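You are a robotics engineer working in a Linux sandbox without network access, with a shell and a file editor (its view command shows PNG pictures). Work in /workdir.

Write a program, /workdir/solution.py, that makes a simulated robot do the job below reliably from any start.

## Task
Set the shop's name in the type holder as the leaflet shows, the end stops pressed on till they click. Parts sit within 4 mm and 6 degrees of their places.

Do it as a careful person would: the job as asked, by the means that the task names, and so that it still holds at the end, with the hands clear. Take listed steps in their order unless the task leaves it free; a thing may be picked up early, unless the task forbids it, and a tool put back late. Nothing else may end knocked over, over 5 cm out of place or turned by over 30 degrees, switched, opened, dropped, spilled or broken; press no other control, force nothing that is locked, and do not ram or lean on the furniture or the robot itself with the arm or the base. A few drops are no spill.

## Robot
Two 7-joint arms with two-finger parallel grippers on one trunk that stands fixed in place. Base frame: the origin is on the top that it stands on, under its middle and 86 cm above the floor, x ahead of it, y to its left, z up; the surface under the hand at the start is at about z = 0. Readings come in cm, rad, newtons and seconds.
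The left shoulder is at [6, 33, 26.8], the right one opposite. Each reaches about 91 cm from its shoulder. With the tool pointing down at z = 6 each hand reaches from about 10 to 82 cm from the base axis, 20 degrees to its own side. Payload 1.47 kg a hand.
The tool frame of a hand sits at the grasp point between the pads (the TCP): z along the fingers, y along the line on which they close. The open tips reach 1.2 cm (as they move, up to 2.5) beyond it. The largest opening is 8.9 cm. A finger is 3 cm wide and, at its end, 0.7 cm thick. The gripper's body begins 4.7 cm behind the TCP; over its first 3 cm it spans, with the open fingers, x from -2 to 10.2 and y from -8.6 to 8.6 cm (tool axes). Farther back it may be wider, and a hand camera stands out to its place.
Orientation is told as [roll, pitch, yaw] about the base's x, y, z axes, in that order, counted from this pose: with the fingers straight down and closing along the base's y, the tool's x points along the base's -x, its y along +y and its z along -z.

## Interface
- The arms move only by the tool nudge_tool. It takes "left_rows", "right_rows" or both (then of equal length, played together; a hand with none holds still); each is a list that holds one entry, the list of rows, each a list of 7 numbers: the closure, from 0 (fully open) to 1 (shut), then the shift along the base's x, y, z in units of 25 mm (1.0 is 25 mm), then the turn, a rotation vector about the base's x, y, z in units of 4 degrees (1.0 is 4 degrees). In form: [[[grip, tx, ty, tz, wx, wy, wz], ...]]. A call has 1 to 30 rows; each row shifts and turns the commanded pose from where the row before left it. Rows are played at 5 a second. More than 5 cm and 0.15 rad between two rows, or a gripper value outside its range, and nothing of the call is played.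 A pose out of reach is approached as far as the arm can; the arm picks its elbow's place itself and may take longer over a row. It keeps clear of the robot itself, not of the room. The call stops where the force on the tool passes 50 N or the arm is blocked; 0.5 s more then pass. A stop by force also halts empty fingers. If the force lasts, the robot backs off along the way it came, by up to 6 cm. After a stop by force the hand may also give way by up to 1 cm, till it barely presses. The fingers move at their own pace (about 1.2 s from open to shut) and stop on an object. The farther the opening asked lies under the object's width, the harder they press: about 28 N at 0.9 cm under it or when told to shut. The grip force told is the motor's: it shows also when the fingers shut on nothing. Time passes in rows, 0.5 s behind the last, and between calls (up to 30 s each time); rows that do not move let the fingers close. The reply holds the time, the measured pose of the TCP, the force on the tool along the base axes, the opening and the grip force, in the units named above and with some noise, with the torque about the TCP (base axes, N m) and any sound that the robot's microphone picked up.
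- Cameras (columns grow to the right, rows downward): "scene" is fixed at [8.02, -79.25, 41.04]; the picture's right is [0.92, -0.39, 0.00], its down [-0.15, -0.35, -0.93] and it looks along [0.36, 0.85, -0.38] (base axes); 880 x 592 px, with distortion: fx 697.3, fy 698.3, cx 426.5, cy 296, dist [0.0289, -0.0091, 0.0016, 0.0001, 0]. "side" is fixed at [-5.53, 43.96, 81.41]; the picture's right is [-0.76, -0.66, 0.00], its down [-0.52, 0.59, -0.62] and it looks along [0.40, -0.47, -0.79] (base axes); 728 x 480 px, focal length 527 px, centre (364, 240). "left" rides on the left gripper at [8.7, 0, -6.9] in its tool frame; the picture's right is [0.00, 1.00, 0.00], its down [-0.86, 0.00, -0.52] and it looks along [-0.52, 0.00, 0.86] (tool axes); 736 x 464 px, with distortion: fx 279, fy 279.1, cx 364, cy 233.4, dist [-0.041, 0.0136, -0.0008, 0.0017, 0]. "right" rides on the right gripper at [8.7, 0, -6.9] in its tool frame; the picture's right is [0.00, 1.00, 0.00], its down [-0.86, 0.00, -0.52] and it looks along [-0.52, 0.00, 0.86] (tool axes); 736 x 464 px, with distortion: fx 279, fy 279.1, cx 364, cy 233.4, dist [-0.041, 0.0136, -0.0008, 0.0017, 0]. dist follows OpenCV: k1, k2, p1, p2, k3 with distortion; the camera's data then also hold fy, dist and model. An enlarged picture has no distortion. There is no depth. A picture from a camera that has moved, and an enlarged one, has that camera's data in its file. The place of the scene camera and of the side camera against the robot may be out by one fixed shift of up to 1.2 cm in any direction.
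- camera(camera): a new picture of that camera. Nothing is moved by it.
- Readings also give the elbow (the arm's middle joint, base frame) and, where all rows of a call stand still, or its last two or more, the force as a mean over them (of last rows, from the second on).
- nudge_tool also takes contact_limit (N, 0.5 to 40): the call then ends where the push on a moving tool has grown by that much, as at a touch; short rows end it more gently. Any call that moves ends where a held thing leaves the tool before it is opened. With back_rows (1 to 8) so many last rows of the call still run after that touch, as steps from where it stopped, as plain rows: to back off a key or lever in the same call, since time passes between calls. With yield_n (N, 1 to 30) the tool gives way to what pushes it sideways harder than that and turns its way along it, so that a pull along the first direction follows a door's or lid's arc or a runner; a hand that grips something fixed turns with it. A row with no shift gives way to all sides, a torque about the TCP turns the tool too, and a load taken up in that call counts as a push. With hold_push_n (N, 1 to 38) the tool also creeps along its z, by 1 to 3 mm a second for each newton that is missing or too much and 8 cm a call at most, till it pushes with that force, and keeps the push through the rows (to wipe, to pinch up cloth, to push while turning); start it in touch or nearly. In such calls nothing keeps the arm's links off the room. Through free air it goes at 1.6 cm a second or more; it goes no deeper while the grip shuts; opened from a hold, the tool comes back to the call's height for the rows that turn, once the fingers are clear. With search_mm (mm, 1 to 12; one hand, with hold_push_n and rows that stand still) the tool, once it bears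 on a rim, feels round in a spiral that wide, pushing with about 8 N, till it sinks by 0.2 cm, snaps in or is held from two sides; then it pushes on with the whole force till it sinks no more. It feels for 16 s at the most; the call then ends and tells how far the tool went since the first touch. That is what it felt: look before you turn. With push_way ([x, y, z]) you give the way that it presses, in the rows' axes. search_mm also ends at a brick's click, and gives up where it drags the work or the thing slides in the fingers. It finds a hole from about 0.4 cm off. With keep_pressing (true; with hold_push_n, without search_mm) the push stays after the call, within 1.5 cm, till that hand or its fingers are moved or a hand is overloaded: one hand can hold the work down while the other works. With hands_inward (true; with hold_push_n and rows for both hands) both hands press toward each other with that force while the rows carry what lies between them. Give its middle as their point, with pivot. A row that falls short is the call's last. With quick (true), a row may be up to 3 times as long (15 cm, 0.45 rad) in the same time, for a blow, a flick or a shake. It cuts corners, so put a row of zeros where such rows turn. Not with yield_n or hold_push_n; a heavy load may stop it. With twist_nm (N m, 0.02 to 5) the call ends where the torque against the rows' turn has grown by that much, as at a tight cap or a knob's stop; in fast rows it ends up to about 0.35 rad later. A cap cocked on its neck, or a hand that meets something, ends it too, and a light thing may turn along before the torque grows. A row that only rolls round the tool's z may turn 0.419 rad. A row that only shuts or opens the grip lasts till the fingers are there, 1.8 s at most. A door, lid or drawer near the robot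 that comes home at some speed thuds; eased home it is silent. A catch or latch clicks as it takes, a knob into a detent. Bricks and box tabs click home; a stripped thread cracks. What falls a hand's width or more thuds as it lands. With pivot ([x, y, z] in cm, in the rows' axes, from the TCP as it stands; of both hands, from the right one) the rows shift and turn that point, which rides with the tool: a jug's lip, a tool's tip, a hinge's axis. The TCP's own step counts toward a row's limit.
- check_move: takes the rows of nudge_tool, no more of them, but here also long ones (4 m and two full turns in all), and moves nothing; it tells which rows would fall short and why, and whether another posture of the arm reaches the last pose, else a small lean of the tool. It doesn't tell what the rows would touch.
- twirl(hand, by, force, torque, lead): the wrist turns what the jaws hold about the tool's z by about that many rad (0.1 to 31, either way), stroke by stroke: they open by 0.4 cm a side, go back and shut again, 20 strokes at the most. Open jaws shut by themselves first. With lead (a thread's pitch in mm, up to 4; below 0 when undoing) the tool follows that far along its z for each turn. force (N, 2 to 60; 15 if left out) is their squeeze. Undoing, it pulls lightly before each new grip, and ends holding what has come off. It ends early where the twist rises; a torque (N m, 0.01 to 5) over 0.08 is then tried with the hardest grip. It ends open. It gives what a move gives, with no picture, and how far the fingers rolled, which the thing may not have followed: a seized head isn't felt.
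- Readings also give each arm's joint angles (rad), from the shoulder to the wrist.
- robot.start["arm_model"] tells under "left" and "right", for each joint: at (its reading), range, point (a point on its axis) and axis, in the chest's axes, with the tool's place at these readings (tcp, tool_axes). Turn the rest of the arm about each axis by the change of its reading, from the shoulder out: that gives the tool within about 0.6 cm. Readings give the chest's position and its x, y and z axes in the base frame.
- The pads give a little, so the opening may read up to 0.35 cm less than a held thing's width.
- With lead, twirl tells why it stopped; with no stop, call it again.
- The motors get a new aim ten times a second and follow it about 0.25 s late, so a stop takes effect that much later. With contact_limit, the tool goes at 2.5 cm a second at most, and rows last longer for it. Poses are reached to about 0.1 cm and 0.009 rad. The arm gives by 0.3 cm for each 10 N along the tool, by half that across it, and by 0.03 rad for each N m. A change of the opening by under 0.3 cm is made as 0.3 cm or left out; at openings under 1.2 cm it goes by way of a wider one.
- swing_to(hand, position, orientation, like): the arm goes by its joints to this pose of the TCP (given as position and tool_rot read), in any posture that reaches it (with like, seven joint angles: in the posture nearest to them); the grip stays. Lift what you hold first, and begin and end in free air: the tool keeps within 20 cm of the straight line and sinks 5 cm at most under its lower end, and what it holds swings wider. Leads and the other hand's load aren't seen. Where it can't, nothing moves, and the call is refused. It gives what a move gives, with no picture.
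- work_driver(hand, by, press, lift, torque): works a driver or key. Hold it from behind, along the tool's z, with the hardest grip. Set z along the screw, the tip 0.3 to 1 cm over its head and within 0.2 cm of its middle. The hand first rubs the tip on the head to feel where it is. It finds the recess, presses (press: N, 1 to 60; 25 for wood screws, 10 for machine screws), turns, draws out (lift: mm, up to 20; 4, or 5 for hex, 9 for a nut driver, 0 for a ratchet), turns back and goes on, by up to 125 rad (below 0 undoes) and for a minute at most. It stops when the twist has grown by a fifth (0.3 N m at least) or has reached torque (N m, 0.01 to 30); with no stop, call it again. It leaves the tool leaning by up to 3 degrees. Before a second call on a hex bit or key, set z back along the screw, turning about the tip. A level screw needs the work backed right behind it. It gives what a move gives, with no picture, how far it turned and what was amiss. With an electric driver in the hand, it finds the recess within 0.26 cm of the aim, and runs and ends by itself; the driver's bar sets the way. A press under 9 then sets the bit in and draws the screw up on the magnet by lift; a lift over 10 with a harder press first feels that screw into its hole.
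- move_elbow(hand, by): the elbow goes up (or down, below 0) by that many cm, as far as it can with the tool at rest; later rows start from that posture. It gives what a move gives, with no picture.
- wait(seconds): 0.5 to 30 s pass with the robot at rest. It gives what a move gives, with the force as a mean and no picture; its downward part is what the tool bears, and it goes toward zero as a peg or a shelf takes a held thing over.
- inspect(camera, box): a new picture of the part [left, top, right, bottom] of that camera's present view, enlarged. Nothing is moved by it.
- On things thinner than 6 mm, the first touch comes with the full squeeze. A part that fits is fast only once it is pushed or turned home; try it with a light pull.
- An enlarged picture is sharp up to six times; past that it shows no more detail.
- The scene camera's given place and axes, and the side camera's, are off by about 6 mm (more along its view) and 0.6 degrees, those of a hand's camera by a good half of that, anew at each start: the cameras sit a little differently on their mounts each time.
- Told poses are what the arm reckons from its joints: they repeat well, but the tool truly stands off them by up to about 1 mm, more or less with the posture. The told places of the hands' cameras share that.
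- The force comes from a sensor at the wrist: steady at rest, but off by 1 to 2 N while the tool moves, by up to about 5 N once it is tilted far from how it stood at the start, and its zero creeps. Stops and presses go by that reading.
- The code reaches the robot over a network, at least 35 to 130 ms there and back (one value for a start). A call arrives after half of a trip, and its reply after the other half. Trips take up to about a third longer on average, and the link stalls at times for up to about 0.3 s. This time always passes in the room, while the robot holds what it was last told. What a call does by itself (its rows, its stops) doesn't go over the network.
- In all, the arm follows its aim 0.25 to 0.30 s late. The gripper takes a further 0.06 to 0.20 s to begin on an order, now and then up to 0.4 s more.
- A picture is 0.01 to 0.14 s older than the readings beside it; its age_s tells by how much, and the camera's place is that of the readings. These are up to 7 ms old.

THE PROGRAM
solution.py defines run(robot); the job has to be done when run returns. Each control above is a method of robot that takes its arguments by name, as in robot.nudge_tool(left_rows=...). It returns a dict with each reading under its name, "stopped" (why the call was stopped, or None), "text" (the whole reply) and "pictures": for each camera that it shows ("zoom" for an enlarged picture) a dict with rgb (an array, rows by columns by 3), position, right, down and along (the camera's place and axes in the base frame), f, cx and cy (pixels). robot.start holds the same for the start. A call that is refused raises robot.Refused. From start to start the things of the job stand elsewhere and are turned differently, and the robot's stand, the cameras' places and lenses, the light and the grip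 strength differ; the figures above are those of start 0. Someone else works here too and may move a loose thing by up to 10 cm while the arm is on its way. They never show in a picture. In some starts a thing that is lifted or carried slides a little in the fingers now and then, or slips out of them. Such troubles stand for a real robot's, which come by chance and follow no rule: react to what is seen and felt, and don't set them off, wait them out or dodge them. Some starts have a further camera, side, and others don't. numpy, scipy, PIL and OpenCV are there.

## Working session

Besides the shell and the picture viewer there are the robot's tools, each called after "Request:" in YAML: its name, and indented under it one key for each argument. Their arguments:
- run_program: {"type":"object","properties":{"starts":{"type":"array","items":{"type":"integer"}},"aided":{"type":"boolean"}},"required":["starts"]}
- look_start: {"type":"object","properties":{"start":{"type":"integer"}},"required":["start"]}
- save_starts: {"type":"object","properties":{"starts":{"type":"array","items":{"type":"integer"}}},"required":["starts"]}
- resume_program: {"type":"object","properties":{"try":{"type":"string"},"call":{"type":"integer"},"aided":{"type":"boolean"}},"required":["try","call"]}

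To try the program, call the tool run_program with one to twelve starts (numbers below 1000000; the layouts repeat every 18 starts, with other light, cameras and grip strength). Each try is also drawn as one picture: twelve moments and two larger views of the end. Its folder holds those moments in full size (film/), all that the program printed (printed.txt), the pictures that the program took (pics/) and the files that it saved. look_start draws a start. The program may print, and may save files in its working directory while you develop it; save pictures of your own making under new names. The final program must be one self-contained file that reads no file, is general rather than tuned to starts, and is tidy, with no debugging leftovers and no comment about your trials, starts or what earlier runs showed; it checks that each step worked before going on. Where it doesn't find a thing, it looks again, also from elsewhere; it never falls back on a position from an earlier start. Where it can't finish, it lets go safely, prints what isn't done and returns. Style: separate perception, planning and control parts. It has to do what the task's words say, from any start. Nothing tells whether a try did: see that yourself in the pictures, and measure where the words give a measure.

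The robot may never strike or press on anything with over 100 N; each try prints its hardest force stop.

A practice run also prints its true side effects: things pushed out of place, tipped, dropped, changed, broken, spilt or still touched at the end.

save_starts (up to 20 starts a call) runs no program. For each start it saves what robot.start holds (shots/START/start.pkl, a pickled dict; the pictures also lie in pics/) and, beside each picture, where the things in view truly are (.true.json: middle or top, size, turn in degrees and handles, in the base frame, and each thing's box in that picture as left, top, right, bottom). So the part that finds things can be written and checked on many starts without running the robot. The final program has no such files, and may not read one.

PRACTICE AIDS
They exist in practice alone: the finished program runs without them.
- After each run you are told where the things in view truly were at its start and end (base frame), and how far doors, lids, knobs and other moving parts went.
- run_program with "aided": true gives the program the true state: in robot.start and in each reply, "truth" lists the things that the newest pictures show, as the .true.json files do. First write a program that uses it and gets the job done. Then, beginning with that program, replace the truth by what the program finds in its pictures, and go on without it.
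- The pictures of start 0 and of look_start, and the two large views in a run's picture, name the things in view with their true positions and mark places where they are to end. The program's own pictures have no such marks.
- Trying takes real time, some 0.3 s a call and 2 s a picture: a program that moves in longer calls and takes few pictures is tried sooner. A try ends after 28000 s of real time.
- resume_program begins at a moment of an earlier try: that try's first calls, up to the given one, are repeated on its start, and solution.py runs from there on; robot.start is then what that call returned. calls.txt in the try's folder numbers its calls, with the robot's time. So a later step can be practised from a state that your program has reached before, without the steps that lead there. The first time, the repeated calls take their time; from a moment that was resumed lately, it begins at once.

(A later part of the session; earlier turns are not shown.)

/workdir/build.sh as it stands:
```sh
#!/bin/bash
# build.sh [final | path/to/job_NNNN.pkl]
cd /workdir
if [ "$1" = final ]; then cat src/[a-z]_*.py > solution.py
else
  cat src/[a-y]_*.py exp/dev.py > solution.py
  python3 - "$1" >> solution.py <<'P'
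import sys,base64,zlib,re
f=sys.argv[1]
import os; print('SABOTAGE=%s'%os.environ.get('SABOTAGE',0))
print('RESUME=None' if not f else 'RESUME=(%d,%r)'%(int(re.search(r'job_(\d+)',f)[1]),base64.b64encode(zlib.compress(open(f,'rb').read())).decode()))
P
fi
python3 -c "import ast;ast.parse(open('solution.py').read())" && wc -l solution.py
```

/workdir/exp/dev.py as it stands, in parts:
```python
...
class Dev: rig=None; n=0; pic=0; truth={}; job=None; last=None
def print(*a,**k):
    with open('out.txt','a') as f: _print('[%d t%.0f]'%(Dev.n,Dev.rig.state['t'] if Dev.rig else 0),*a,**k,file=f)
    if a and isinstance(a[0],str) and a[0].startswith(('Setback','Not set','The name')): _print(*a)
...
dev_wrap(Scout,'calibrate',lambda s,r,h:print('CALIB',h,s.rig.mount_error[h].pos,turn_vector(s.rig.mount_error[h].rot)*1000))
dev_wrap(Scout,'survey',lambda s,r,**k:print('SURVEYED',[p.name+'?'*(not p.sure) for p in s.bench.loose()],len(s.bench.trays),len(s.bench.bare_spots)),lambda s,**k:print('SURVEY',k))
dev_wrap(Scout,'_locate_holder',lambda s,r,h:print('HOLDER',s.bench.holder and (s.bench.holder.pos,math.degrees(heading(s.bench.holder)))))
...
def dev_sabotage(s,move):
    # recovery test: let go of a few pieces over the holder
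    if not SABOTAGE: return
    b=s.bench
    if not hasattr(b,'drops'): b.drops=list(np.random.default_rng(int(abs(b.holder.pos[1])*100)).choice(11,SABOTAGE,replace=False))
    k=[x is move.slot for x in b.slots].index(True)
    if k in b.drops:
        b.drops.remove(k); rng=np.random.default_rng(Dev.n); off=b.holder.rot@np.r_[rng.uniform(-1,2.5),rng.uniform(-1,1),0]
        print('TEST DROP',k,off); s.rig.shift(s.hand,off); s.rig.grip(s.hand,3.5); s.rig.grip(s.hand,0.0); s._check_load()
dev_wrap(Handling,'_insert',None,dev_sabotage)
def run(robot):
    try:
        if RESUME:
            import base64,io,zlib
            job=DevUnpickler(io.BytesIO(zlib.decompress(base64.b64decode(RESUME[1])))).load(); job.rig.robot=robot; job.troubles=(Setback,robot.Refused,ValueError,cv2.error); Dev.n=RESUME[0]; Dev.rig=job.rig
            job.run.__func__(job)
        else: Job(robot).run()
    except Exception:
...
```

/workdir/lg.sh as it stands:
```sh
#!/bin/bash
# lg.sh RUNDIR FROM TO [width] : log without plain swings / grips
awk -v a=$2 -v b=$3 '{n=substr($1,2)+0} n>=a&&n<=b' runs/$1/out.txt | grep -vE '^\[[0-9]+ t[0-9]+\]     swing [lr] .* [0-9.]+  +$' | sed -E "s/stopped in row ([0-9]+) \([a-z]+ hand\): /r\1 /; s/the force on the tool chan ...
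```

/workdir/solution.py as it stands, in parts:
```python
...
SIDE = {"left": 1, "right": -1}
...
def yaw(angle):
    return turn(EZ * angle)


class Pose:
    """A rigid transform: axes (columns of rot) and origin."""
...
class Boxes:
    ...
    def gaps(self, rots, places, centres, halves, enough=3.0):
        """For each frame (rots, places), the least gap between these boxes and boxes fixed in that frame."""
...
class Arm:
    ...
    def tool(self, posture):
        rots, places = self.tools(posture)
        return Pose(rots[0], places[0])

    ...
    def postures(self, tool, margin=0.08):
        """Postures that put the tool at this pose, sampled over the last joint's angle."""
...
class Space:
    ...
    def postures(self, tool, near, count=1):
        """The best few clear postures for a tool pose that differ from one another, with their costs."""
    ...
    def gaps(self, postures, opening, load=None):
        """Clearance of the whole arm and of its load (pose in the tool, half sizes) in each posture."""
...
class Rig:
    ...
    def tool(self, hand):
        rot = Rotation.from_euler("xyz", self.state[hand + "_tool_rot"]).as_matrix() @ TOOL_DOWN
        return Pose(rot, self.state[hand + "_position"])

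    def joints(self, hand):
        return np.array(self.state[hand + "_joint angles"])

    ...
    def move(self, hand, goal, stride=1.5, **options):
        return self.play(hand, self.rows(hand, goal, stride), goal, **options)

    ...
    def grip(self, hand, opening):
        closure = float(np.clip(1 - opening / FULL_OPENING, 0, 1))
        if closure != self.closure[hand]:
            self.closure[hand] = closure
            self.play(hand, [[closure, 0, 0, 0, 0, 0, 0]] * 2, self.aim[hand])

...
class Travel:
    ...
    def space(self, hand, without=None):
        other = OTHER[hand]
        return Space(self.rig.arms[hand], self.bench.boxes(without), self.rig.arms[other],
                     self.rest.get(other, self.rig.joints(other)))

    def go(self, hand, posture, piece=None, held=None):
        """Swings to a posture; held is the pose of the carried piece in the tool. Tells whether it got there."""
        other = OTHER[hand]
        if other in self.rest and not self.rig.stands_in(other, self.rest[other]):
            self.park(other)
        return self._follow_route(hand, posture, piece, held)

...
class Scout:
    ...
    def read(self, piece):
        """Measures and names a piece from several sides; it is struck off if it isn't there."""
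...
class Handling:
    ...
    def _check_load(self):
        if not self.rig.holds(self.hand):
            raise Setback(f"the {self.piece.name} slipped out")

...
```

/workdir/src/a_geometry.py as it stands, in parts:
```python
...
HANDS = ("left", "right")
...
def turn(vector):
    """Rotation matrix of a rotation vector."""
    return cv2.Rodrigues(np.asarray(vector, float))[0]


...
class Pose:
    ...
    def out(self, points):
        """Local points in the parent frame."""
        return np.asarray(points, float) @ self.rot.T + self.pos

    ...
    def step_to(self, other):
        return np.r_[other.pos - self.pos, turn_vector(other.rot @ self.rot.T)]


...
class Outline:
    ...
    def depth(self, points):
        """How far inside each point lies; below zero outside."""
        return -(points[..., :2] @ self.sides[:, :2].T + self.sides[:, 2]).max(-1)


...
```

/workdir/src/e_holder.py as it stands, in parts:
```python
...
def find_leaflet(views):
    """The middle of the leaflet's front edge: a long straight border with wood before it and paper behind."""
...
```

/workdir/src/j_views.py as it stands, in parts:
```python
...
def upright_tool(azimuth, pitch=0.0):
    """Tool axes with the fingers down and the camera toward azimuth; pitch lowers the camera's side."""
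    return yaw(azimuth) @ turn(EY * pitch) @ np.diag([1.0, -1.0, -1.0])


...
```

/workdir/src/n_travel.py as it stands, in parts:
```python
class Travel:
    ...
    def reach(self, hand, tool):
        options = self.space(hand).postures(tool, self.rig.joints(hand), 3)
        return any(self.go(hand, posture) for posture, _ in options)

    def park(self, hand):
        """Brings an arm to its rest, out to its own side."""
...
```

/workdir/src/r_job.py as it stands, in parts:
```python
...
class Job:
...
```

```bash
cd /workdir && grep -n camera runs/021_start13/calls.txt | head -12; grep -n "Setback\|MOVE V" runs/018_start6/out.txt | head -20; cat runs/025_start114/printed.txt | head -30; cat src/m_rig.py
```

```text
42:42 63.7 s camera
44:44 66.0 s camera
46:46 68.1 s camera
48:48 70.9 s camera
51:51 79.8 s camera
53:53 82.1 s camera
55:55 84.3 s camera
57:57 87.1 s camera
474:474 896.7 s camera
476:476 898.8 s camera
478:478 901.0 s camera
480:480 904.0 s camera
347:[322 t603] MOVE V left [16.07 33.46  0.92] up [-1.  0.  0.] -> stage [30.   48.    0.93] ax1 op3.3 cost 1.4 tilt 23/23 cpu 30
387:[346 t637] Setback: no way was found to the V.
388:[346 t637] MOVE V left [16.07 33.46  0.92] up [-1.  0.  0.] -> stage [30.   48.    0.93] ax1 op3.3 cost 2.7 tilt 45/45 cpu 34
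429:[369 t669] Setback: no way was found to the V.
430:[369 t669] MOVE V left [16.07 33.46  0.92] up [-1.  0.  0.] -> stage [30.   48.    0.93] ax1 op3.3 cost 3.2 tilt 23/23 cpu 36
477:[404 t723] Setback: the fingers didn't get round the V.
478:[404 t723] MOVE V left [16.06 33.45  0.93] up [-1. -0. -0.] -> stage [30.   48.    0.93] ax1 op3.3 cost 4.1 tilt 15/15 cpu 40
524:[433 t764] Setback: no way was found to the V.
525:[433 t764] MOVE V left [16.06 33.45  0.93] up [-1. -0. -0.] -> stage [30.   48.    0.93] ax1 op3.3 cost 4.9 tilt 45/45 cpu 44
540:[448 t794] Setback: the fingers didn't get round the V.
541:[448 t794] MOVE V left [16.1  33.51  0.93] up [-1. -0. -0.] -> stage [30.   48.    0.93] ax1 op3.3 cost 5.5 tilt 22/23 cpu 48
586:[475 t830] Setback: no way was found to the V.
587:[475 t830] MOVE V left [16.1  33.51  0.93] up [-1. -0. -0.] -> stage [30.   48.    0.93] ax1 op3.3 cost 5.7 tilt 45/45 cpu 52
622:[492 t854] Setback: no way was found to the V.
623:[492 t854] MOVE V left [16.1  33.51  0.93] up [-1. -0. -0.] -> stage [30.   48.    0.93] ax1 op3.3 cost 6.1 tilt 22/23 cpu 54
648:[513 t890] Setback: the fingers didn't get round the V.
649:[513 t890] MOVE V left [16.02 33.5   0.93] up [-1. -0. -0.] -> stage [30.   48.    0.93] ax1 op3.3 cost 6.8 tilt 45/45 cpu 61
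672:[536 t940] MOVE V left [29.96 48.05  0.92] up [-1. -0. -0.] -> stage [30.   48.    1.28] ax1 op3.3 cost 1.9 tilt 8/65 cpu 62
694:[558 t983] MOVE V left [30.27 47.52  1.05] up [-0. -0.  1.] -> slot [26.74 -6.32  3.25] ax1 op3.3 cost 0.9 tilt 0/0 cpu 65
731:[589 t1037] Setback: the fingers didn't get round the E.
Setback: the fingers didn't get round the end stop.
Setback: the fingers didn't get round the V.
Setback: the fingers didn't get round the V.
Setback: the fingers didn't get round the V.
Setback: the fingers didn't get round the V.
Setback: the fingers didn't get round the V.
Setback: no way was found to the V.
Setback: no way was found to take the V.
Setback: the fingers didn't get round the diamond.
The name is set and both end stops have clicked.


# --------------------------------------------------------------------------
# Control: the robot's controls in terms of poses
# --------------------------------------------------------------------------

class Setback(Exception):
    """A step didn't go as planned; the job looks again and carries on."""


class Rig:
    def __init__(self, robot):
        self.robot = robot
        self.state = robot.start
        chest = np.array(self.state["chest position"])
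        self.arms = {hand: Arm(self.state["arm_model"][hand], chest) for hand in HANDS}
        self.aim = {hand: self.tool(hand) for hand in HANDS}
        self.closure = dict.fromkeys(HANDS, 0.0)
        self.mount_error = {hand: Pose() for hand in HANDS}
        self.wood = {hand: wood_tint(View(self.state["pictures"][hand])) for hand in HANDS}
        self.first_views = {hand: self._view(hand, self.state["pictures"][hand]) for hand in HANDS}
        self.clicks = 0
        self.pops = []

    def tool(self, hand):
        rot = Rotation.from_euler("xyz", self.state[hand + "_tool_rot"]).as_matrix() @ TOOL_DOWN
        return Pose(rot, self.state[hand + "_position"])

    def joints(self, hand):
        return np.array(self.state[hand + "_joint angles"])

    def opening(self, hand):
        return self.state[hand + "_opening"]

    def holds(self, hand):
        return self.state[hand + "_gripper_force"] > 5.0 and self.opening(hand) > 0.8

    def stopped(self):
        return self.state["stopped"]

    def stands_in(self, hand, posture):
        arm = self.arms[hand]
        near = np.linalg.norm(arm.tool(posture).pos - self.tool(hand).pos) < 1.0
        return near and arm.alike(self.joints(hand), posture)

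    def _call(self, control, **arguments):
        reply = getattr(self.robot, control)(**arguments)
        self.state = {**self.state, **reply}
        return reply

    def swing(self, hand, posture):
        """A straight joint move; tells whether the robot took it on."""
        tool = self.arms[hand].tool(posture)
        angles = Rotation.from_matrix(tool.rot @ TOOL_DOWN).as_euler("xyz")
        try:
            self._call("swing_to", hand=hand, position=tool.pos.tolist(), orientation=angles.tolist(),
                       like=posture.tolist())
        except self.robot.Refused:
            return False
        self.aim[hand] = self.tool(hand) if self.stopped() else tool
        return True

    def rows(self, hand, goal, stride):
        step = self.aim[hand].step_to(goal)
        count = min(30, int(max(np.linalg.norm(step[:3]) / stride, np.linalg.norm(step[3:]) / 0.1)) + 1)
        return [[self.closure[hand], *(step[:3] / 2.5 / count), *(np.degrees(step[3:]) / 4 / count)]] * count

    def play(self, hand, rows, goal=None, **options):
        """Plays rows that lead to the goal; returns why they were stopped, if they were.

        Clicks are counted, and for each pop of a part that comes off the hand's place is noted.
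        """
        reply = self._call("nudge_tool", **{hand + "_rows": [np.array(rows, float).tolist()]}, **options)
        stopped, heard = reply["stopped"], str(reply.get("heard"))
        self.clicks += "snap" in heard or "click" in heard
        self.pops += [self.tool(hand).pos] * ("pop" in heard)
        reached = goal is not None and not stopped and np.linalg.norm(self.tool(hand).pos - goal.pos) < 0.3
        self.aim[hand] = goal if reached else self.tool(hand)
        return stopped

    def move(self, hand, goal, stride=1.5, **options):
        return self.play(hand, self.rows(hand, goal, stride), goal, **options)

    def shift(self, hand, step, stride=1.5, **options):
        return self.move(hand, self.aim[hand].shifted(step), stride, **options)

    def press(self, hand, force, **options):
        """Presses straight down with this force."""
        still = [[self.closure[hand], 0, 0, 0, 0, 0, 0]] * 6
        return self.play(hand, still, hold_push_n=force, push_way=[0, 0, -1], **options)

    def grip(self, hand, opening):
        closure = float(np.clip(1 - opening / FULL_OPENING, 0, 1))
        if closure != self.closure[hand]:
            self.closure[hand] = closure
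            self.play(hand, [[closure, 0, 0, 0, 0, 0, 0]] * 2, self.aim[hand])

    def _view(self, hand, picture):
        """A hand camera's picture, with the parts of the robot that may hide things in it."""
        centres, halves = hand_boxes(self.opening(hand))
        fingers = Boxes([(self.tool(hand) @ Pose(pos=centre), half + 0.12)
                         for centre, half in zip(centres[2:], halves[2:])])
        links = [spheres(MAST_CAPSULES)]
        for owner, arm in self.arms.items():
            balls = np.c_[arm.ball_centres(self.joints(owner))[0], arm.balls[:, 3] + 0.5]
            links.append(balls[arm.ball_links < (6 if owner == hand else 8)])
        links.append(np.c_[self.tool(OTHER[hand]).out([(0, y, -2) for y in (-4, 0, 4)]), np.full(3, 5.0)])
        return View(picture, self.mount_error[hand], self.wood[hand], fingers, np.vstack(links))

    def picture(self, hand):
        return self._view(hand, self._call("camera", camera=hand)["pictures"][hand])

    def enlarged(self, hand, box):
        reply = self._call("inspect", camera=hand, box=[int(round(v)) for v in box])
        return self._view(hand, reply["pictures"]["zoom"])

    def close_up(self, hand, point, radius):
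        """An enlarged picture of the ball round this point."""
        lens = self.first_views[hand]
        local = (self.tool(hand) @ CAMERA_MOUNT @ self.mount_error[hand]).into(point)
        size = np.array([lens.width, lens.height], float)
        half = size / 2 * np.clip(2 * radius * lens.focal[0] / local[2] / lens.height, 1 / 6, 1)
        middle = np.clip(lens.pixels(local), half, size - half)
        return self.enlarged(hand, [*(middle - half), *(middle + half)])
```

```bash
cd /workdir && python3 - <<'P'
s=open('exp/dev.py').read()
s=s.replace("""    b=s.bench
    if not hasattr(b,'drops')""","""    b=s.bench
    if SABOTAGE<0:
        k=[x is move.slot for x in b.slots].index(True)
        if not hasattr(b,'drops'): b.drops=[3,8][:-SABOTAGE]
        if k not in b.drops: return
        b.drops.remove(k); rng=np.random.default_rng(Dev.n)
        for _ in range(4000):
            p=np.r_[rng.uniform(0,56),SIDE[s.hand]*rng.uniform(30,75),6.0]
            if not 5.5<b.top.depth(p)<7: continue
            for q,_ in s.travel.space(s.hand,s.piece).postures(Pose(yaw(rng.uniform(-3,3))@s.rig.tool(s.hand).rot,p),s.rig.joints(s.hand),1):
                if s.travel.space(s.hand,s.piece).gaps(q[None],3.5)[0]>1.6 and s.travel.go(s.hand,q,s.piece,s.held):
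                    print('TEST DROP',k,p); s.rig.grip(s.hand,3.5); s.rig.grip(s.hand,0.0); s._check_load()
        return
    if not hasattr(b,'drops')""")
s=s.replace("len(s.bench.trays),len(s.bench.bare_spots))","len(s.bench.trays),len(s.bench.bare_spots),'top',[round(float(s.bench.top.depth(np.array(p,float))),1) for p in((30,0),(30,50),(30,-50),(55,0),(0,0))])")
open('exp/dev.py','w').write(s)
P
SABOTAGE=-1 ./build.sh
```

```text
2583 solution.py
```

Request:
run_program:
  starts: [114,115,128,133]
  aided: true

```text
start 114: the program ran to its end; ended at 1366 s after 761 calls; force stops 0; side effects: none; picture: runs/026_start114/film.png
truly, at the start (base frame, cm): type holder middle [28.7, -5.6, 1.7], turned 21.0 degrees; diamond type middle [32.5, 29.8, 1.2], turned -2.0 degrees; letter l type middle [33.4, -27.8, 1.1], turned 61.0 degrees; letter e type middle [23.5, 18.4, 2.2], turned 16.0 degrees; letter v type middle [15.9, 33.5, 0.9], turned 2.0 degrees; letter a type middle [27.1, -21.3, 2.3], turned -63.0 degrees; letter r type middle [20.2, 14.0, 1.2], turned -90.0 degrees; letter r type middle [34.0, -21.6, 0.9], turned 45.0 degrees; letter o type middle [27.0, 22.6, 2.2], turned 7.0 degrees; diamond type middle [15.3, -37.3, 0.6], turned 95.0 degrees; end stop middle [20.5, 22.9, 2.0], turned 172.0 degrees; end stop middle [17.7, -19.4, 1.0], turned 50.0 degrees; leaflet middle [56.5, -7.7, 13.3], turned -91.0 degrees; letter t type middle [27.2, 29.3, 2.2], turned -88.0 degrees; type tray middle [24.5, 26.5, 0.7], turned -88.0 degrees; letter n type middle [27.1, -33.2, 2.2], turned -97.0 degrees
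truly, at the end (base frame, cm): type holder middle [28.7, -5.5, 1.7], turned 22.0 degrees; diamond type middle [35.1, -3.0, 3.4], turned -158.0 degrees; letter l type middle [23.8, -7.4, 3.4], turned 22.0 degrees; letter e type middle [25.1, -6.9, 3.4], turned 22.0 degrees; letter v type middle [26.7, -6.3, 3.4], turned 22.0 degrees; letter a type middle [28.5, -5.6, 3.4], turned 22.0 degrees; letter r type middle [31.9, -4.3, 3.4], turned 22.0 degrees; letter r type middle [30.3, -4.9, 3.4], turned 22.0 degrees; letter o type middle [33.6, -3.6, 3.4], turned 22.0 degrees; diamond type middle [22.3, -8.0, 3.4], turned -158.0 degrees; end stop middle [36.6, -2.4, 3.2], turned -158.0 degrees; end stop middle [20.8, -8.6, 3.2], turned 22.0 degrees; letter n type middle [27.1, -33.2, 2.2], turned -97.0 degrees; letter t type middle [27.2, 29.3, 2.2], turned -88.0 degrees; type board middle [24.7, -30.2, 0.7], turned -97.0 degrees; type tray middle [24.5, 26.5, 0.7], turned -88.0 degrees
Setback: the O slipped out.
Setback: the fingers didn't get round the V.
Setback: the fingers didn't get round the V.
Setback: the fingers didn't get round the V.
Setback: the fingers didn't get round the V.
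Setback: the fingers didn't get round the diamond.
The name is set and both end stops have clicked.

start 115: the program ran to its end; ended at 1224 s after 630 calls; force stops 0; side effects: none; picture: runs/026_start115/film.png
truly, at the start (base frame, cm): type holder middle [33.7, -17.3, 1.7], turned -172.0 degrees; diamond type middle [35.6, 14.2, 1.2], turned 156.0 degrees; letter l type middle [32.4, -48.0, 2.4], turned -48.0 degrees; letter e type middle [29.3, 17.3, 2.3], turned -108.0 degrees; letter v type middle [38.3, 5.7, 0.9], turned -179.0 degrees; letter a type middle [23.1, -40.9, 1.1], turned -97.0 degrees; letter r type middle [21.2, 0.8, 1.1], turned 71.0 degrees; letter r type middle [36.1, -45.8, 2.2], turned 164.0 degrees; letter o type middle [32.7, 1.4, 2.2], turned -175.0 degrees; diamond type middle [35.2, -31.2, 2.4], turned 137.0 degrees; end stop middle [23.1, 16.0, 2.2], turned 54.0 degrees; end stop middle [31.0, -32.0, 2.2], turned -6.0 degrees; letter t type middle [31.4, 12.4, 2.2], turned -84.0 degrees; type tray middle [28.9, 9.4, 0.7], turned -84.0 degrees; letter n type middle [34.3, -41.5, 2.2], turned -83.0 degrees; type board middle [31.2, -39.2, 0.7], turned -83.0 degrees
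truly, at the end (base frame, cm): type holder middle [33.7, -17.3, 1.7], turned -173.0 degrees; diamond type middle [26.9, -18.1, 3.4], turned 7.0 degrees; letter l type middle [38.9, -16.6, 3.4], turned -173.0 degrees; letter e type middle [37.5, -16.8, 3.4], turned -173.0 degrees; letter v type middle [35.8, -17.0, 3.4], turned -173.0 degrees; letter a type middle [33.8, -17.3, 3.4], turned -173.0 degrees; letter r type middle [32.0, -17.5, 3.4], turned -173.0 degrees; letter r type middle [30.3, -17.7, 3.4], turned -173.0 degrees; letter o type middle [28.5, -18.0, 3.4], turned -173.0 degrees; diamond type middle [40.3, -16.4, 3.4], turned -173.0 degrees; end stop middle [25.3, -18.4, 3.2], turned 7.0 degrees; end stop middle [42.1, -16.2, 3.2], turned 9.0 degrees; letter n type middle [34.3, -41.5, 2.2], turned -83.0 degrees; type board middle [31.2, -39.2, 0.7], turned -83.0 degrees
Setback: the O slipped out.
Setback: the fingers didn't get round the L.
The name is set and both end stops have clicked.

start 128: the program ran to its end; ended at 1131 s after 606 calls; force stops 0; side effects: none; picture: runs/026_start128/film.png
truly, at the start (base frame, cm): type holder middle [18.8, -5.1, 1.7], turned 46.0 degrees; diamond type middle [12.7, 23.5, 1.2], turned -180.0 degrees; letter l type middle [11.1, -41.7, 0.7], turned 10.0 degrees; letter e type middle [17.7, 13.3, 2.2], turned 0.0 degrees; letter v type middle [21.9, 13.9, 2.2], turned 38.0 degrees; letter a type middle [28.7, -29.2, 1.1], turned 82.0 degrees; letter r type middle [21.4, 30.1, 2.2], turned -165.0 degrees; letter r type middle [14.5, -37.3, 2.4], turned 139.0 degrees; letter o type middle [14.7, 7.2, 1.1], turned -2.0 degrees; diamond type middle [26.7, -37.9, 1.2], turned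 13.0 degrees; end stop middle [28.2, 18.7, 1.0], turned -100.0 degrees; end stop middle [12.8, -22.8, 1.0], turned 173.0 degrees; leaflet middle [53.2, 7.6, 13.3], turned -90.0 degrees; letter t type middle [22.8, 23.9, 2.2], turned -90.0 degrees; letter n type middle [22.7, -32.9, 2.2], turned -95.0 degrees; type tray middle [20.0, 21.2, 0.7], turned -90.0 degrees
truly, at the end (base frame, cm): type holder middle [18.7, -5.1, 1.7], turned 45.0 degrees; diamond type middle [23.6, -0.2, 3.4], turned 46.0 degrees; letter l type middle [15.0, -8.8, 3.4], turned 45.0 degrees; letter e type middle [16.1, -7.8, 3.4], turned 46.0 degrees; letter v type middle [17.3, -6.6, 3.4], turned 46.0 degrees; letter a type middle [18.6, -5.2, 3.4], turned 46.0 degrees; letter r type middle [21.1, -2.6, 3.4], turned 46.0 degrees; letter r type middle [20.0, -3.9, 3.4], turned 46.0 degrees; letter o type middle [22.5, -1.4, 3.4], turned -134.0 degrees; diamond type middle [14.0, -9.8, 3.4], turned 45.0 degrees; end stop middle [12.8, -11.1, 3.2], turned 45.0 degrees; end stop middle [24.7, 1.0, 3.2], turned 47.0 degrees; letter n type middle [22.7, -32.9, 2.2], turned -95.0 degrees; type board middle [20.2, -30.0, 0.7], turned -95.0 degrees; letter t type middle [22.8, 23.9, 2.2], turned -90.0 degrees; type tray middle [20.0, 21.2, 0.7], turned -90.0 degrees
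Setback: the O slipped out.
The name is set and both end stops have clicked.

start 133: the program ran to its end; ended at 1142 s after 608 calls; force stops 0; side effects: none; picture: runs/026_start133/film.png
truly, at the start (base frame, cm): type holder middle [33.7, -17.3, 1.7], turned -172.0 degrees; diamond type middle [35.6, 14.2, 1.2], turned 156.0 degrees; letter l type middle [32.4, -48.0, 2.4], turned -48.0 degrees; letter e type middle [29.3, 17.3, 2.3], turned -108.0 degrees; letter v type middle [38.3, 5.7, 0.9], turned -179.0 degrees; letter a type middle [23.1, -40.9, 1.1], turned -97.0 degrees; letter r type middle [21.2, 0.8, 1.1], turned 71.0 degrees; letter r type middle [36.1, -45.8, 2.2], turned 164.0 degrees; letter o type middle [32.7, 1.4, 2.2], turned -175.0 degrees; diamond type middle [35.2, -31.2, 2.4], turned 137.0 degrees; end stop middle [23.1, 16.0, 2.2], turned 54.0 degrees; end stop middle [31.0, -32.0, 2.2], turned -6.0 degrees; letter n type middle [34.3, -41.5, 2.2], turned -83.0 degrees; type board middle [31.2, -39.2, 0.7], turned -83.0 degrees; leaflet middle [64.5, -20.0, 13.3], turned -90.0 degrees; letter t type middle [31.4, 12.4, 2.2], turned -84.0 degrees
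truly, at the end (base frame, cm): type holder middle [33.7, -17.3, 1.7], turned -172.0 degrees; diamond type middle [26.9, -18.2, 3.4], turned 7.0 degrees; letter l type middle [38.9, -16.6, 3.4], turned -172.0 degrees; letter e type middle [37.4, -16.8, 3.4], turned -173.0 degrees; letter v type middle [35.8, -17.0, 3.4], turned -173.0 degrees; letter a type middle [33.8, -17.3, 3.4], turned -173.0 degrees; letter r type middle [32.0, -17.5, 3.4], turned -173.0 degrees; letter r type middle [30.3, -17.7, 3.4], turned -173.0 degrees; letter o type middle [28.5, -18.0, 3.4], turned -173.0 degrees; diamond type middle [40.4, -16.4, 3.4], turned -172.0 degrees; end stop middle [42.1, -16.1, 3.2], turned 8.0 degrees; end stop middle [25.3, -18.4, 3.2], turned 7.0 degrees; letter n type middle [34.3, -41.5, 2.2], turned -83.0 degrees; type board middle [31.2, -39.2, 0.7], turned -83.0 degrees
Setback: the type holder wasn't found.
Setback: the diamond slipped out on the way.
Setback: the O slipped out on the way.
Setback: the O slipped out.
The name is set and both end stops have clicked.
```

```bash
cd /workdir && ./lg.sh 026_start133 0 90 200 | grep -v "reading\|calib share" | head -50; grep -h "TEST DROP\|SURVEY" runs/026_start*/out.txt | cut -c1-260
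```

```text
[4] nudge l [38.01 44. 12.98] F [-0.2 -0.5 -0.5] op 2.94 0.0 
[6] nudge l [38.01 44.01 12.98] F [-0.1 -0.3 -0.4] op 8.83 0.1 
[10] nudge l [39.97 29.98 12.98] F [-0.5 -0.8 -0.2] op 3.04 0.0 
[12] nudge l [40.02 29.98 12.97] F [-0.1 -0.7 -0.1] op 8.83 0.0 
[14] CALIB left [ 0.12 -0.28 0.12] [ 8.12 -1.31 6.88]
[17] nudge r [ 37.99 -44. 13.02] F [-0.2 -0.4 0.3] op 2.94 0.1 
[19] nudge r [ 37.99 -44. 13.01] F [-0.2 -0.4 0.2] op 8.9 0.0 
[23] nudge r [ 39.96 -30.02 12.99] F [ 0.3 -0.3 0.1] op 3.01 0.0 
[25] nudge r [ 39.95 -30.02 12.98] F [ 0.2 -0.1 -0.1] op 8.83 0.1 
[27] CALIB right [ 0.02 0.02 -0.41] [8.8 1.8 6.69]
[27] SURVEY {}
[49] holder share 0.41
[49] label votes -0.41
[53] holder share 0.34
[53] label votes -0.46
[57] holder share 0.45
[57] label votes -0.43
[57] HOLDER None
[57] Setback: the type holder wasn't found.
[57] SURVEY {}
[79] holder share 0.59
[79] label votes -0.64
[79] HOLDER (array([ 33.75, -17.11, 0. ]), -172.28718443591498)
[85] READ True L True [ 32.47 -48.03 2.35] yaw -49.0 tilt 0.0 | l e [ 0.07 -0.03 0.05] yaw -48.0 tilt 0
[15 t28] SURVEY {}
[146 t262] SURVEYED ['R', 'V', 'diamond?', 'L', 'N', 'T', 'E', 'O', 'A', 'end stop', 'end stop', 'R', 'diamond'] 2 601 top [28.0, 6.0, 6.0, 3.0, 4.0]
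[254 t487] TEST DROP 3 [34.78 49.5   6.  ]
[258 t494] SURVEY {}
[295 t560] SURVEYED ['R', 'V', 'diamond?', 'L', 'N', 'T', 'E', 'A', 'R', 'O'] 2 644 top [28.0, 7.3, 7.3, 3.0, 4.0]
[15 t28] SURVEY {}
[133 t236] SURVEYED ['R', 'V?', 'A', 'R', 'O', 'N', 'E', 'T', 'L', 'diamond', 'end stop', 'end stop', 'diamond'] 2 643 top [28.0, -6.8, 14.1, 3.0, 4.0]
[228 t448] TEST DROP 3 [30.72 36.78  6.  ]
[232 t456] SURVEY {}
[283 t557] SURVEYED ['R', 'V?', 'A', 'R', 'N', 'E', 'T', 'L', 'diamond'] 2 676 top [28.0, -7.0, 16.7, 3.0, 4.0]
[283 t557] SURVEY {'far_out': True, 'afresh': False}
[319 t616] SURVEYED ['R', 'V?', 'A', 'R', 'N', 'E', 'T', 'L', 'diamond', 'O'] 2 777 top [28.0, -6.7, 23.2, 3.0, 4.0]
[533 t1044] SURVEY {}
[560 t1093] SURVEYED ['N', 'T', 'diamond', 'L'] 2 657 top [28.0, -6.8, 14.2, 3.0, 4.0]
[15 t27] SURVEY {}
[132 t226] SURVEYED ['A', 'O', 'L', 'R', 'N', 'T', 'E', 'R', 'V', 'diamond', 'end stop', 'end stop', 'diamond'] 2 586 top [28.0, 3.5, 10.0, 3.0, 4.0]
[307 t588] TEST DROP 3 [19.85 46.26  6.  ]
[311 t596] SURVEY {}
[352 t674] SURVEYED ['A', 'L', 'R', 'N', 'T', 'E', 'R', 'V', 'diamond', 'O'] 2 636 top [28.0, 3.5, 12.0, 3.0, 4.0]
[27 t36] SURVEY {}
[57 t88] SURVEY {}
[173 t293] SURVEYED ['V', 'R', 'A', 'O', 'R', 'E', 'N', 'T', 'L', 'diamond', 'end stop', 'end stop', 'diamond'] 2 667 top [28.0, -7.0, 16.7, 3.0, 4.0]
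[252 t468] SURVEY {}
[282 t521] SURVEYED ['V', 'R', 'A', 'O', 'R', 'E', 'N', 'T', 'L', 'diamond', 'diamond'] 2 664 top [28.0, -7.1, 18.9, 3.0, 4.0]
[312 t577] SURVEY {}
[345 t637] SURVEYED ['V', 'R', 'A', 'R', 'E', 'N', 'T', 'L', 'diamond', 'O'] 2 658 top [28.0, -6.8, 15.4, 3.0, 4.0]
[355 t655] SURVEY {}
[385 t708] SURVEYED ['V', 'R', 'A', 'R', 'E', 'N', 'T', 'L', 'diamond', 'O'] 2 672 top [28.0, -7.0, 16.7, 3.0, 4.0]
```

```bash
cd /workdir && for r in 026_start114 026_start115; do for n in $(grep "didn't get round" runs/$r/out.txt | sed -E 's/^\[([0-9]+) .*/\1/'); do echo "== $r $n"; ./lg.sh $r $((n-22)) $n 220 | grep -v "reading" | tail -11; done; done
```

```text
== 026_start114 414
[396] swing refused [ 1.99 0.49 -1.71 2.71 0.24 1.45 2.68] [ 1.93 0.52 -1.73 2.62 0.21 1.55 2.64]
[397] swing refused [ 1.99 0.49 -1.71 2.71 0.24 1.45 2.68] [ 1.93 0.58 -1.68 2.67 0.27 1.52 2.6 ]
[400] nudge l {cl: 8} [17.74 32.96 9.39] F [ 2.7 0.1 -1.3] op 3.31 0.1 
[401] refit V True share [1.] moved [-0. -0. -0.01] [ 1.09 1.59 -0.14] [16.15 33.46 0.91] yaw 145.5 tilt 88.1 | v e [ 0.16 -0. 0.02] yaw 2.0 tilt 90
[402] nudge l {cl: 6} [17.73 32.96 9.39] F [ 2.8 0.2 -1.1] op 3.31 0.0 
[403] nudge l {cl: 4} [17.73 32.96 9.39] F [ 2.8 0.3 -1.2] op 3.31 0.0 
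[404] nudge l [17.7 32.93 14.88] F [ 2.7 0.2 -1.5] op 3.31 0.0 
[405] nudge l [17.7 32.91 14.87] F [ 2.6 0.3 -1.6] op 8.89 0.1 
[414] READ True V True [16.17 33.46 0.92] yaw 86.6 tilt 90.0 | v e [ 0.17 -0. 0.02] yaw 2.0 tilt 90
[414] Setback: the fingers didn't get round the V.
[414] MOVE V left [16.17 33.46 0.92] up [-1. -0. -0.] -> stage [30. 46. 0.93] ax1 op3.3 cost 9.8 tilt 53/52 cpu 37
== 026_start114 439
[421] swing refused [ 1.97 0.54 -1.68 2.71 0.27 1.46 2.64] [ 1.89 0.62 -1.68 2.61 0.28 1.58 2.52]
[422] swing refused [ 1.97 0.54 -1.68 2.71 0.27 1.46 2.64] [ 1.92 0.64 -1.67 2.66 0.31 1.54 2.53]
[425] nudge l {cl: 8} [17.69 32.96 9.39] F [ 2.8 0.6 -1.5] op 3.28 0.1 
[426] refit V True share [1.] moved [-0.02 -0.01 -0.01] [ 1.22 1.19 -0.03] [16.15 33.46 0.92] yaw 134.1 tilt 88.5 | v e [ 0.16 -0.01 0.02] yaw 2.0 tilt 90
[427] nudge l {cl: 6} [17.69 32.96 9.39] F [ 2.8 0.3 -1.4] op 3.28 0.0 
[428] nudge l {cl: 4} [17.69 32.96 9.39] F [ 2.6 0.5 -1.3] op 3.28 0.2 
[429] nudge l [17.72 32.92 14.88] F [ 2.9 0.4 -1.5] op 3.28 0.1 
[430] nudge l [17.73 32.9 14.87] F [ 2.8 0.4 -1.4] op 8.89 0.1 
[439] READ True V True [16.15 33.46 0.93] yaw 19.0 tilt 90.0 | v e [ 0.15 -0. 0.03] yaw 2.0 tilt 90
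[439] Setback: the fingers didn't get round the V.
[439] MOVE V right [16.15 33.46 0.93] up [-1. 0. -0.] -> stage [20. 6. 0.93] ax1 op2.8 cost 12.9 tilt 45/45 cpu 41
== 026_start114 459
[443] swing refused [ 1.1 0.91 0.11 1.23 0.76 1.2 -2. ] [ 0.82 0.56 0.08 1.73 0.55 1.25 -0.63]
[444] swing refused [ 1.1 0.91 0.11 1.23 0.76 1.2 -2. ] [ 0.96 0.73 0.1 1.48 0.65 1.22 -1.32]
[445] swing refused [ 1.1 0.91 0.11 1.23 0.76 1.2 -2. ] [ 0.99 0.83 0.16 1.36 0.67 1.19 -1.64]
[446] nudge r {cl: 8} [17.68 32.83 9.22] F [-0.2 -0.7 -1. ] op 2.65 0.0 
[447] refit V True share [1.] moved [-0.12 0.02 -0. ] [0.01 0.01 0.03] [16.03 33.48 0.92] yaw 142.9 tilt 90.0 | v e [0.03 0.02 0.02] yaw 2.0 tilt 90
[448] nudge r {cl: 6} [17.64 32.8 8.88] F [ 0.2 -0.3 -0.6] op 2.65 0.0 
[449] nudge r {cl: 4} [17.64 32.8 8.88] F [ 0.1 -0.5 -0.6] op 2.65 0.1 
[450] nudge r [17.65 32.77 14.47] F [ 0.2 -0.5 -0.4] op 2.65 0.2 
[459] READ True V True [16.18 33.45 0.92] yaw -166.8 tilt 90.0 | v e [ 0.18 -0.02 0.02] yaw 2.0 tilt 90
[459] Setback: the fingers didn't get round the V.
[459] MOVE V right [16.18 33.45 0.92] up [-1. -0. 0.] -> stage [20. 6. 0.93] ax1 op2.8 cost 15.7 tilt 45/45 cpu 45
== 026_start114 481
[462] swing refused [ 1.1 0.9 0.11 1.23 0.77 1.19 -2. ] [ 0.81 0.56 0.09 1.74 0.55 1.25 -0.62]
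[463] swing refused [ 1.1 0.9 0.11 1.23 0.77 1.19 -2. ] [ 0.95 0.73 0.1 1.49 0.66 1.22 -1.32]
[464] swing refused [ 1.1 0.9 0.11 1.23 0.77 1.19 -2. ] [ 0.99 0.82 0.15 1.36 0.68 1.2 -1.64]
[465] nudge r {cl: 8} [17.63 32.79 9.34] F [ 0.1 -0.8 -0.2] op 2.65 0.1 
[466] refit V True share [1.] moved [-0.16 0.04 -0. ] [-0. 0.02 0.35] [16.02 33.49 0.92] yaw -167.3 tilt 90.0 | v e [0.02 0.02 0.02] yaw 2.0 tilt 90
[467] nudge r {cl: 6} [17.65 32.78 8.99] F [ 0.3 -1. -0.4] op 2.65 0.1 
[468] nudge r {cl: 4} [17.65 32.77 8.99] F [ 0.3 -1. -0.4] op 2.65 0.1 
[469] nudge r [17.6 32.74 14.48] F [ 0.1 -1.4 -0.5] op 2.65 0.0 
[481] READ True V True [16.18 33.46 0.93] yaw 65.6 tilt 90.0 | v e [ 0.18 -0.01 0.03] yaw 2.0 tilt 90
[481] Setback: the fingers didn't get round the V.
[481] MOVE V left [16.18 33.46 0.93] up [-1. -0. 0.] -> stage [30. 46. 0.93] ax1 op2.8 cost 18.2 tilt 45/45 cpu 49
== 026_start114 638
[620] swing refused [ 0.48 -1.3 -1.05 3.03 -0.78 1.66 0.68] [ 0.62 -1.15 -0.72 3.04 -0.61 1.44 0.09]
[621] swing refused [ 0.48 -1.3 -1.05 3.03 -0.78 1.66 0.68] [ 0.58 -1.26 -0.93 3.03 -0.72 1.59 0.42]
[622] nudge r {cl: 8} [ 15.86 -37.3 8.82] F [-0.4 -1. -0.4] op 3.35 0.1 
[623] refit diamond True share [1.] moved [0. 0.01 0.01] [0.08 0.25 0.12] [ 15.37 -37.31 0.64] yaw -16.9 tilt 89.7 | diamond e [-0.02 0.02 0.04] yaw 95.0 tilt 90
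[624] nudge r {cl: 6} [ 15.86 -37.32 8.7 ] F [-0.3 -1. -0.9] op 3.35 0.0 
[625] nudge r {cl: 4} [ 15.86 -37.32 8.71] F [-0.1 -0.9 -1. ] op 3.35 0.0 
[626] nudge r [ 15.87 -37.31 8.8 ] F [-0.1 -0.9 -0.2] op 3.35 0.0 
[627] nudge r [ 15.87 -37.32 8.79] F [-0.2 -0.9 -0.3] op 8.89 0.2 
[638] READ True diamond True [ 15.36 -37.34 0.62] yaw 59.5 tilt 90.0 | diamond e [-0.03 -0.01 0.03] yaw 95.0 tilt 90
[638] Setback: the fingers didn't get round the diamond.
[638] MOVE diamond right [ 15.36 -37.34 0.62] up [ 1. -0. 0.] -> stage [ 38. -40. 0.63] ax1 op3.3 cost 5.3 tilt 45/45 cpu 61
== 026_start115 533
[519] nudge r [ 32.95 -51.98 23.97] F [-0.3 -0.3 0.1] op 3.32 0.1 
[523] refit L True share [0.99] moved [0.05 0. 0.05] [-1.18 -0.34 -0.31] [ 32.37 -48.06 2.4 ] yaw -49.1 tilt 1.2 | l e [-0.03 -0.06 0.1 ] yaw -48.0 tilt 0
[524] nudge r {cl: 6} [ 32.22 -47.73 8.29] F [0. 0.5 0.9] op 3.32 0.1 
[525] nudge r {cl: 4} [ 32.25 -47.8 5.24] F [-0.4 0.9 0.8] op 3.32 0.0 
[526] nudge r [ 32.23 -47.79 5.21] F [-0.4 0.8 0.8] op 0.0 21.3 
[527] nudge r [ 32.23 -47.79 5.21] F [-0.4 0.8 0.7] op 3.28 0.0 
[528] nudge r [ 32.29 -47.8 10.77] F [0. 0.5 0.5] op 3.28 0.0 
[529] nudge r [ 32.28 -47.8 10.77] F [0. 0.6 0.5] op 8.88 0.1 
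[533] READ False L True [ 32.37 -48.06 2.4 ] yaw -49.1 tilt 1.2 | n e [-1.93 -6.56 0.3 ] yaw -83.0 tilt 0
[533] Setback: the fingers didn't get round the L.
[533] SURVEY {}
```

```bash
cd /workdir && cp solution.py v/dev_026.py && cat > solution.py <<'P'
import numpy as np, re
def run(robot):
    s=robot.start
    print({k:s[k] for k in('left_position','left_tool_rot','left_joint angles','left_elbow')})
    g=1-3.3/8.89
    for step in ([0,0,-1],[-1,0,0],[1,0,-1],[0,1,-1],[0,-1,-1]):
        r=robot.check_move(left_rows=[[[g,*(np.array(step)/2.5),0,0,0]]*4])
        print(step,r['text'][:500]); print({k:v for k,v in r.items() if k not in('text','pictures')})
    r=robot.nudge_tool(left_rows=[[[g,0,0,-.4,0,0,0]]*2])
    print([l for l in r['text'].split('\n') if not l.startswith(('right','chest'))])
    robot.camera(camera='scene')
    try: robot.camera(camera='side')
    except Exception as e: print(e)
P
grep -h "holder share" runs/02[1236]_start*/out.txt | awk '{print $NF}' | sort -n | awk '{a[NR]=$1} END{print NR, a[1],a[5],a[10],a[20],a[int(NR*.1)],a[int(NR/2)]}'; for d in runs/02[1236]_start*; do echo -n "$d: "; grep -B4 "HOLDER " $d/out.txt | grep "holder share" | awk '{printf "%s ",$NF}'; echo -n " | "; grep -B1 "holder here" $d/out.txt | grep "holder share" | awk '{printf "%s ",$NF}'; echo; done
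```

```text
361 0.00 0.00 0.00 0.04 0.08 0.98
runs/021_start10: 0.98  | 0.99 1.00 1.00 1.00 1.00 1.00 1.00 0.97 1.00 1.00 
runs/021_start11: 0.90 0.90 0.90 0.90 0.06 0.87 0.90 0.06  | 1.00 1.00 1.00 1.00 1.00 0.00 0.00 1.00 1.00 1.00 0.96 
runs/021_start12: 0.99  | 1.00 1.00 1.00 1.00 1.00 1.00 1.00 1.00 0.95 1.00 0.95 
runs/021_start13: 0.94  | 0.94 1.00 0.99 1.00 1.00 1.00 1.00 1.00 1.00 0.99 1.00 
runs/021_start14: 0.98  | 0.98 0.99 1.00 1.00 1.00 1.00 1.00 1.00 1.00 1.00 1.00 0.87 
runs/021_start15: 0.92  | 1.00 0.72 0.98 1.00 1.00 1.00 1.00 1.00 0.99 0.96 1.00 0.89 
runs/021_start16: 1.00  | 1.00 1.00 0.74 1.00 1.00 1.00 1.00 0.97 1.00 0.96 0.96 
runs/021_start17: 0.96  | 1.00 0.91 0.96 1.00 1.00 1.00 1.00 0.88 0.94 0.83 1.00 
runs/021_start8: 0.98 0.94 0.94 0.96  | 0.00 0.97 0.00 1.00 1.00 0.00 0.00 0.98 1.00 0.34 1.00 
runs/021_start9: 0.98  | 1.00 0.95 0.99 1.00 0.99 1.00 0.99 0.99 1.00 0.96 1.00 
runs/022_start18: 0.60  | 0.68 0.98 1.00 0.78 0.97 
runs/022_start19: 0.99 0.06 0.05  | 0.99 1.00 0.75 0.85 1.00 1.00 0.97 0.97 1.00 0.96 
runs/022_start20: 0.99 0.02 0.07 0.14 0.01  | 0.70 1.00 0.95 1.00 1.00 1.00 1.00 1.00 1.00 0.96 
runs/022_start21: 0.59 0.15 0.23  | 0.97 0.69 0.99 0.98 1.00 0.97 1.00 
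runs/022_start26: 1.00 0.09  | 0.87 0.98 1.00 0.99 1.00 1.00 1.00 0.95 1.00 0.98 
runs/022_start28: 0.60  | 0.68 1.00 0.83 
runs/023_start18: 0.59 0.04  | 0.68 0.98 1.00 0.78 1.00 1.00 1.00 1.00 1.00 0.94 0.90 
runs/023_start19: 0.99 0.06 0.06  | 0.99 1.00 0.75 0.78 1.00 1.00 0.98 0.97 1.00 0.96 0.95 
runs/023_start20: 0.83  | 1.00 1.00 1.00 1.00 1.00 1.00 1.00 0.88 1.00 0.95 0.95 
runs/023_start21: 0.58 0.15  | 0.99 0.68 0.99 1.00 1.00 1.00 1.00 0.97 1.00 0.97 0.84 
runs/023_start26: 0.99  | 0.95 0.98 1.00 1.00 1.00 1.00 1.00 0.97 1.00 1.00 0.99 
runs/023_start28: 0.60 0.28 0.28  | 0.68 1.00 1.00 0.97 1.00 1.00 1.00 1.00 1.00 0.96 0.96 
runs/026_start114: 0.96  | 1.00 1.00 1.00 0.81 1.00 1.00 1.00 1.00 1.00 0.97 0.96 
runs/026_start115: 0.95  | 0.97 1.00 0.99 1.00 1.00 1.00 1.00 1.00 1.00 1.00 0.91 
runs/026_start128: 1.00  | 1.00 0.92 0.76 0.95 0.98 1.00 1.00 1.00 1.00 0.91 0.93 
runs/026_start133: 0.45 0.59  | 0.87 1.00 0.75 1.00 1.00 1.00 1.00 1.00 1.00 0.96 0.93 
```

Request:
resume_program:
  try: "026_start114"
  call: 401

```text
start 114: the program ran to its end; ended at 741 s after 8 calls; force stops 0; side effects: none; picture: runs/027_start114/film.png
truly, at the start (base frame, cm): type holder middle [28.7, -5.6, 1.7], turned 21.0 degrees; diamond type middle [32.5, 29.8, 1.2], turned -2.0 degrees; letter l type middle [33.4, -27.8, 1.1], turned 61.0 degrees; letter e type middle [23.5, 18.4, 2.2], turned 16.0 degrees; letter v type middle [15.9, 33.5, 0.9], turned 2.0 degrees; letter a type middle [27.1, -21.3, 2.3], turned -63.0 degrees; letter r type middle [20.2, 14.0, 1.2], turned -90.0 degrees; letter r type middle [34.0, -21.6, 0.9], turned 45.0 degrees; letter o type middle [27.0, 22.6, 2.2], turned 7.0 degrees; diamond type middle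 [15.3, -37.3, 0.6], turned 95.0 degrees; end stop middle [20.5, 22.9, 2.0], turned 172.0 degrees; end stop middle [17.7, -19.4, 1.0], turned 50.0 degrees; leaflet middle [56.5, -7.7, 13.3], turned -91.0 degrees; letter t type middle [27.2, 29.3, 2.2], turned -88.0 degrees; type tray middle [24.5, 26.5, 0.7], turned -88.0 degrees; letter n type middle [27.1, -33.2, 2.2], turned -97.0 degrees
truly, at the end (base frame, cm): type holder middle [28.6, -5.5, 1.7], turned 21.0 degrees; diamond type middle [35.0, -3.0, 3.4], turned -159.0 degrees; letter l type middle [33.4, -27.8, 1.1], turned 61.0 degrees; letter e type middle [23.5, 18.4, 2.2], turned 16.0 degrees; letter v type middle [15.9, 33.5, 0.9], turned 2.0 degrees; letter a type middle [28.5, -5.6, 3.4], turned 21.0 degrees; letter r type middle [31.9, -4.3, 3.4], turned 21.0 degrees; letter r type middle [30.3, -4.9, 3.4], turned 21.0 degrees; letter o type middle [33.5, -3.6, 3.4], turned 21.0 degrees; diamond type middle [15.3, -37.3, 0.6], turned 95.0 degrees; end stop middle [36.6, -2.4, 3.2], turned -159.0 degrees; end stop middle [20.7, -8.6, 3.2], turned 21.0 degrees; letter t type middle [27.2, 29.3, 2.2], turned -88.0 degrees; type tray middle [24.5, 26.5, 0.7], turned -88.0 degrees; letter n type middle [27.1, -33.2, 2.2], turned -97.0 degrees; type board middle [24.7, -30.2, 0.7], turned -97.0 degrees
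{'left_position': [17.71, 32.98, 9.36], 'left_tool_rot': [-0.007, 0.915, -0.337], 'left_joint angles': [1.951, 0.604, -1.663, 2.704, 0.311, 1.487, 2.583], 'left_elbow': [4.8, 16.0, 51.21]}
[0, 0, -1] left hand would fall short: row 1, 2, 3, 4 (row 1: the arm would meet the robot's body; short by 1.0 cm and 0.0 rad; no clear posture reaches the last pose from here; it does with the tool turned by [-0.157, 0.052, 0.209] rad about the base axes)
{'stopped': None, 'left hand would fall short': "row 1, 2, 3, 4 (row 1: the arm would meet the robot's body; short by 1.0 cm and 0.0 rad; no clear posture reaches the last pose from here; it does with the tool turned by [-0.157, 0.052, 0.209] rad about the base axes)"}
[-1, 0, 0] left hand would fall short: row 1, 2, 3, 4 (row 1: the arm would meet the robot's body; short by 1.0 cm and 0.0 rad; no clear posture reaches the last pose from here)
{'stopped': None, 'left hand would fall short': "row 1, 2, 3, 4 (row 1: the arm would meet the robot's body; short by 1.0 cm and 0.0 rad; no clear posture reaches the last pose from here)"}
[1, 0, -1] every row is in reach
{'stopped': None, 'every row is in reach': ''}
[0, 1, -1] left hand would fall short: row 1, 2, 3, 4 (row 1: the arm would meet the robot's body; short by 1.4 cm and 0.0 rad; another posture of the arm reaches the last pose)
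{'stopped': None, 'left hand would fall short': "row 1, 2, 3, 4 (row 1: the arm would meet the robot's body; short by 1.4 cm and 0.0 rad; another posture of the arm reaches the last pose)"}
[0, -1, -1] every row is in reach
{'stopped': None, 'every row is in reach': ''}
['t: 740.4', 'left_position: [17.71, 32.99, 9.36]', 'left_tool_rot: [-0.007, 0.915, -0.337]', 'left_wrist_force: [2.6, 0.4, -1.4]', 'left_wrist_torque: [0.05, 0.39, 0.16]', 'left_opening: 3.31', 'left_gripper_force: 0.0', 'left_joint angles: [1.951, 0.604, -1.663, 2.704, 0.311, 1.487, 2.583]', 'left_elbow: [4.8, 16.0, 51.21]', "left hand out of reach, approached as far as the arm can: row 1 (row 1: the arm would meet the robot's body; short by 1.0 cm and 0.0 rad)", "left joints allow a turn about the tool's z of: [6.109, -0.873]"]
```

```bash
cd /workdir && cat src/[a-y]_*.py > solution.py && cat >> solution.py <<'P'

import pickle,re
def run(robot):
    job=Job(robot); rig=job.rig; rng=np.random.default_rng(0); out=[]
    job.bench.leaflet=find_leaflet(list(rig.first_views.values()))
    for h in HANDS: job.travel.park(h)
    hand='right'
    print(job.travel.reach(hand,Pose(upright_tool(0.0),(30,22,12))))
    for op in (2.8,8.89):
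        rig.grip(hand,op)
        for k in range(260 if op<5 else 100):
            bearing=rng.uniform(-1.2,0.5); out_dir=np.array([math.cos(bearing),math.sin(bearing),0])
            az=bearing+rng.uniform(-1.6,1.6); tilt=rng.uniform(0,1.0)
            rot=turn(tilt*np.array([-math.sin(az),math.cos(az),0]))@upright_tool(rng.uniform(-3,3))
            start=Pose(rot,np.array([6,33,rng.uniform(2,10)])+20*out_dir)
            st=rig.aim[hand].step_to(start); g=rig.closure[hand]
            rows=[[g,*(st[:3]/2.5),*(np.degrees(st[3:])/4)]]+[[g,*(-0.45*out_dir/2.5),0,0,0]]*29
            t=robot.check_move(right_rows=[np.array(rows).tolist()])['text']
            out.append((op,start.rot,start.pos,out_dir,t))
    pickle.dump(out,open('probe.pkl','wb'))
P
```

```text
(no output)
```

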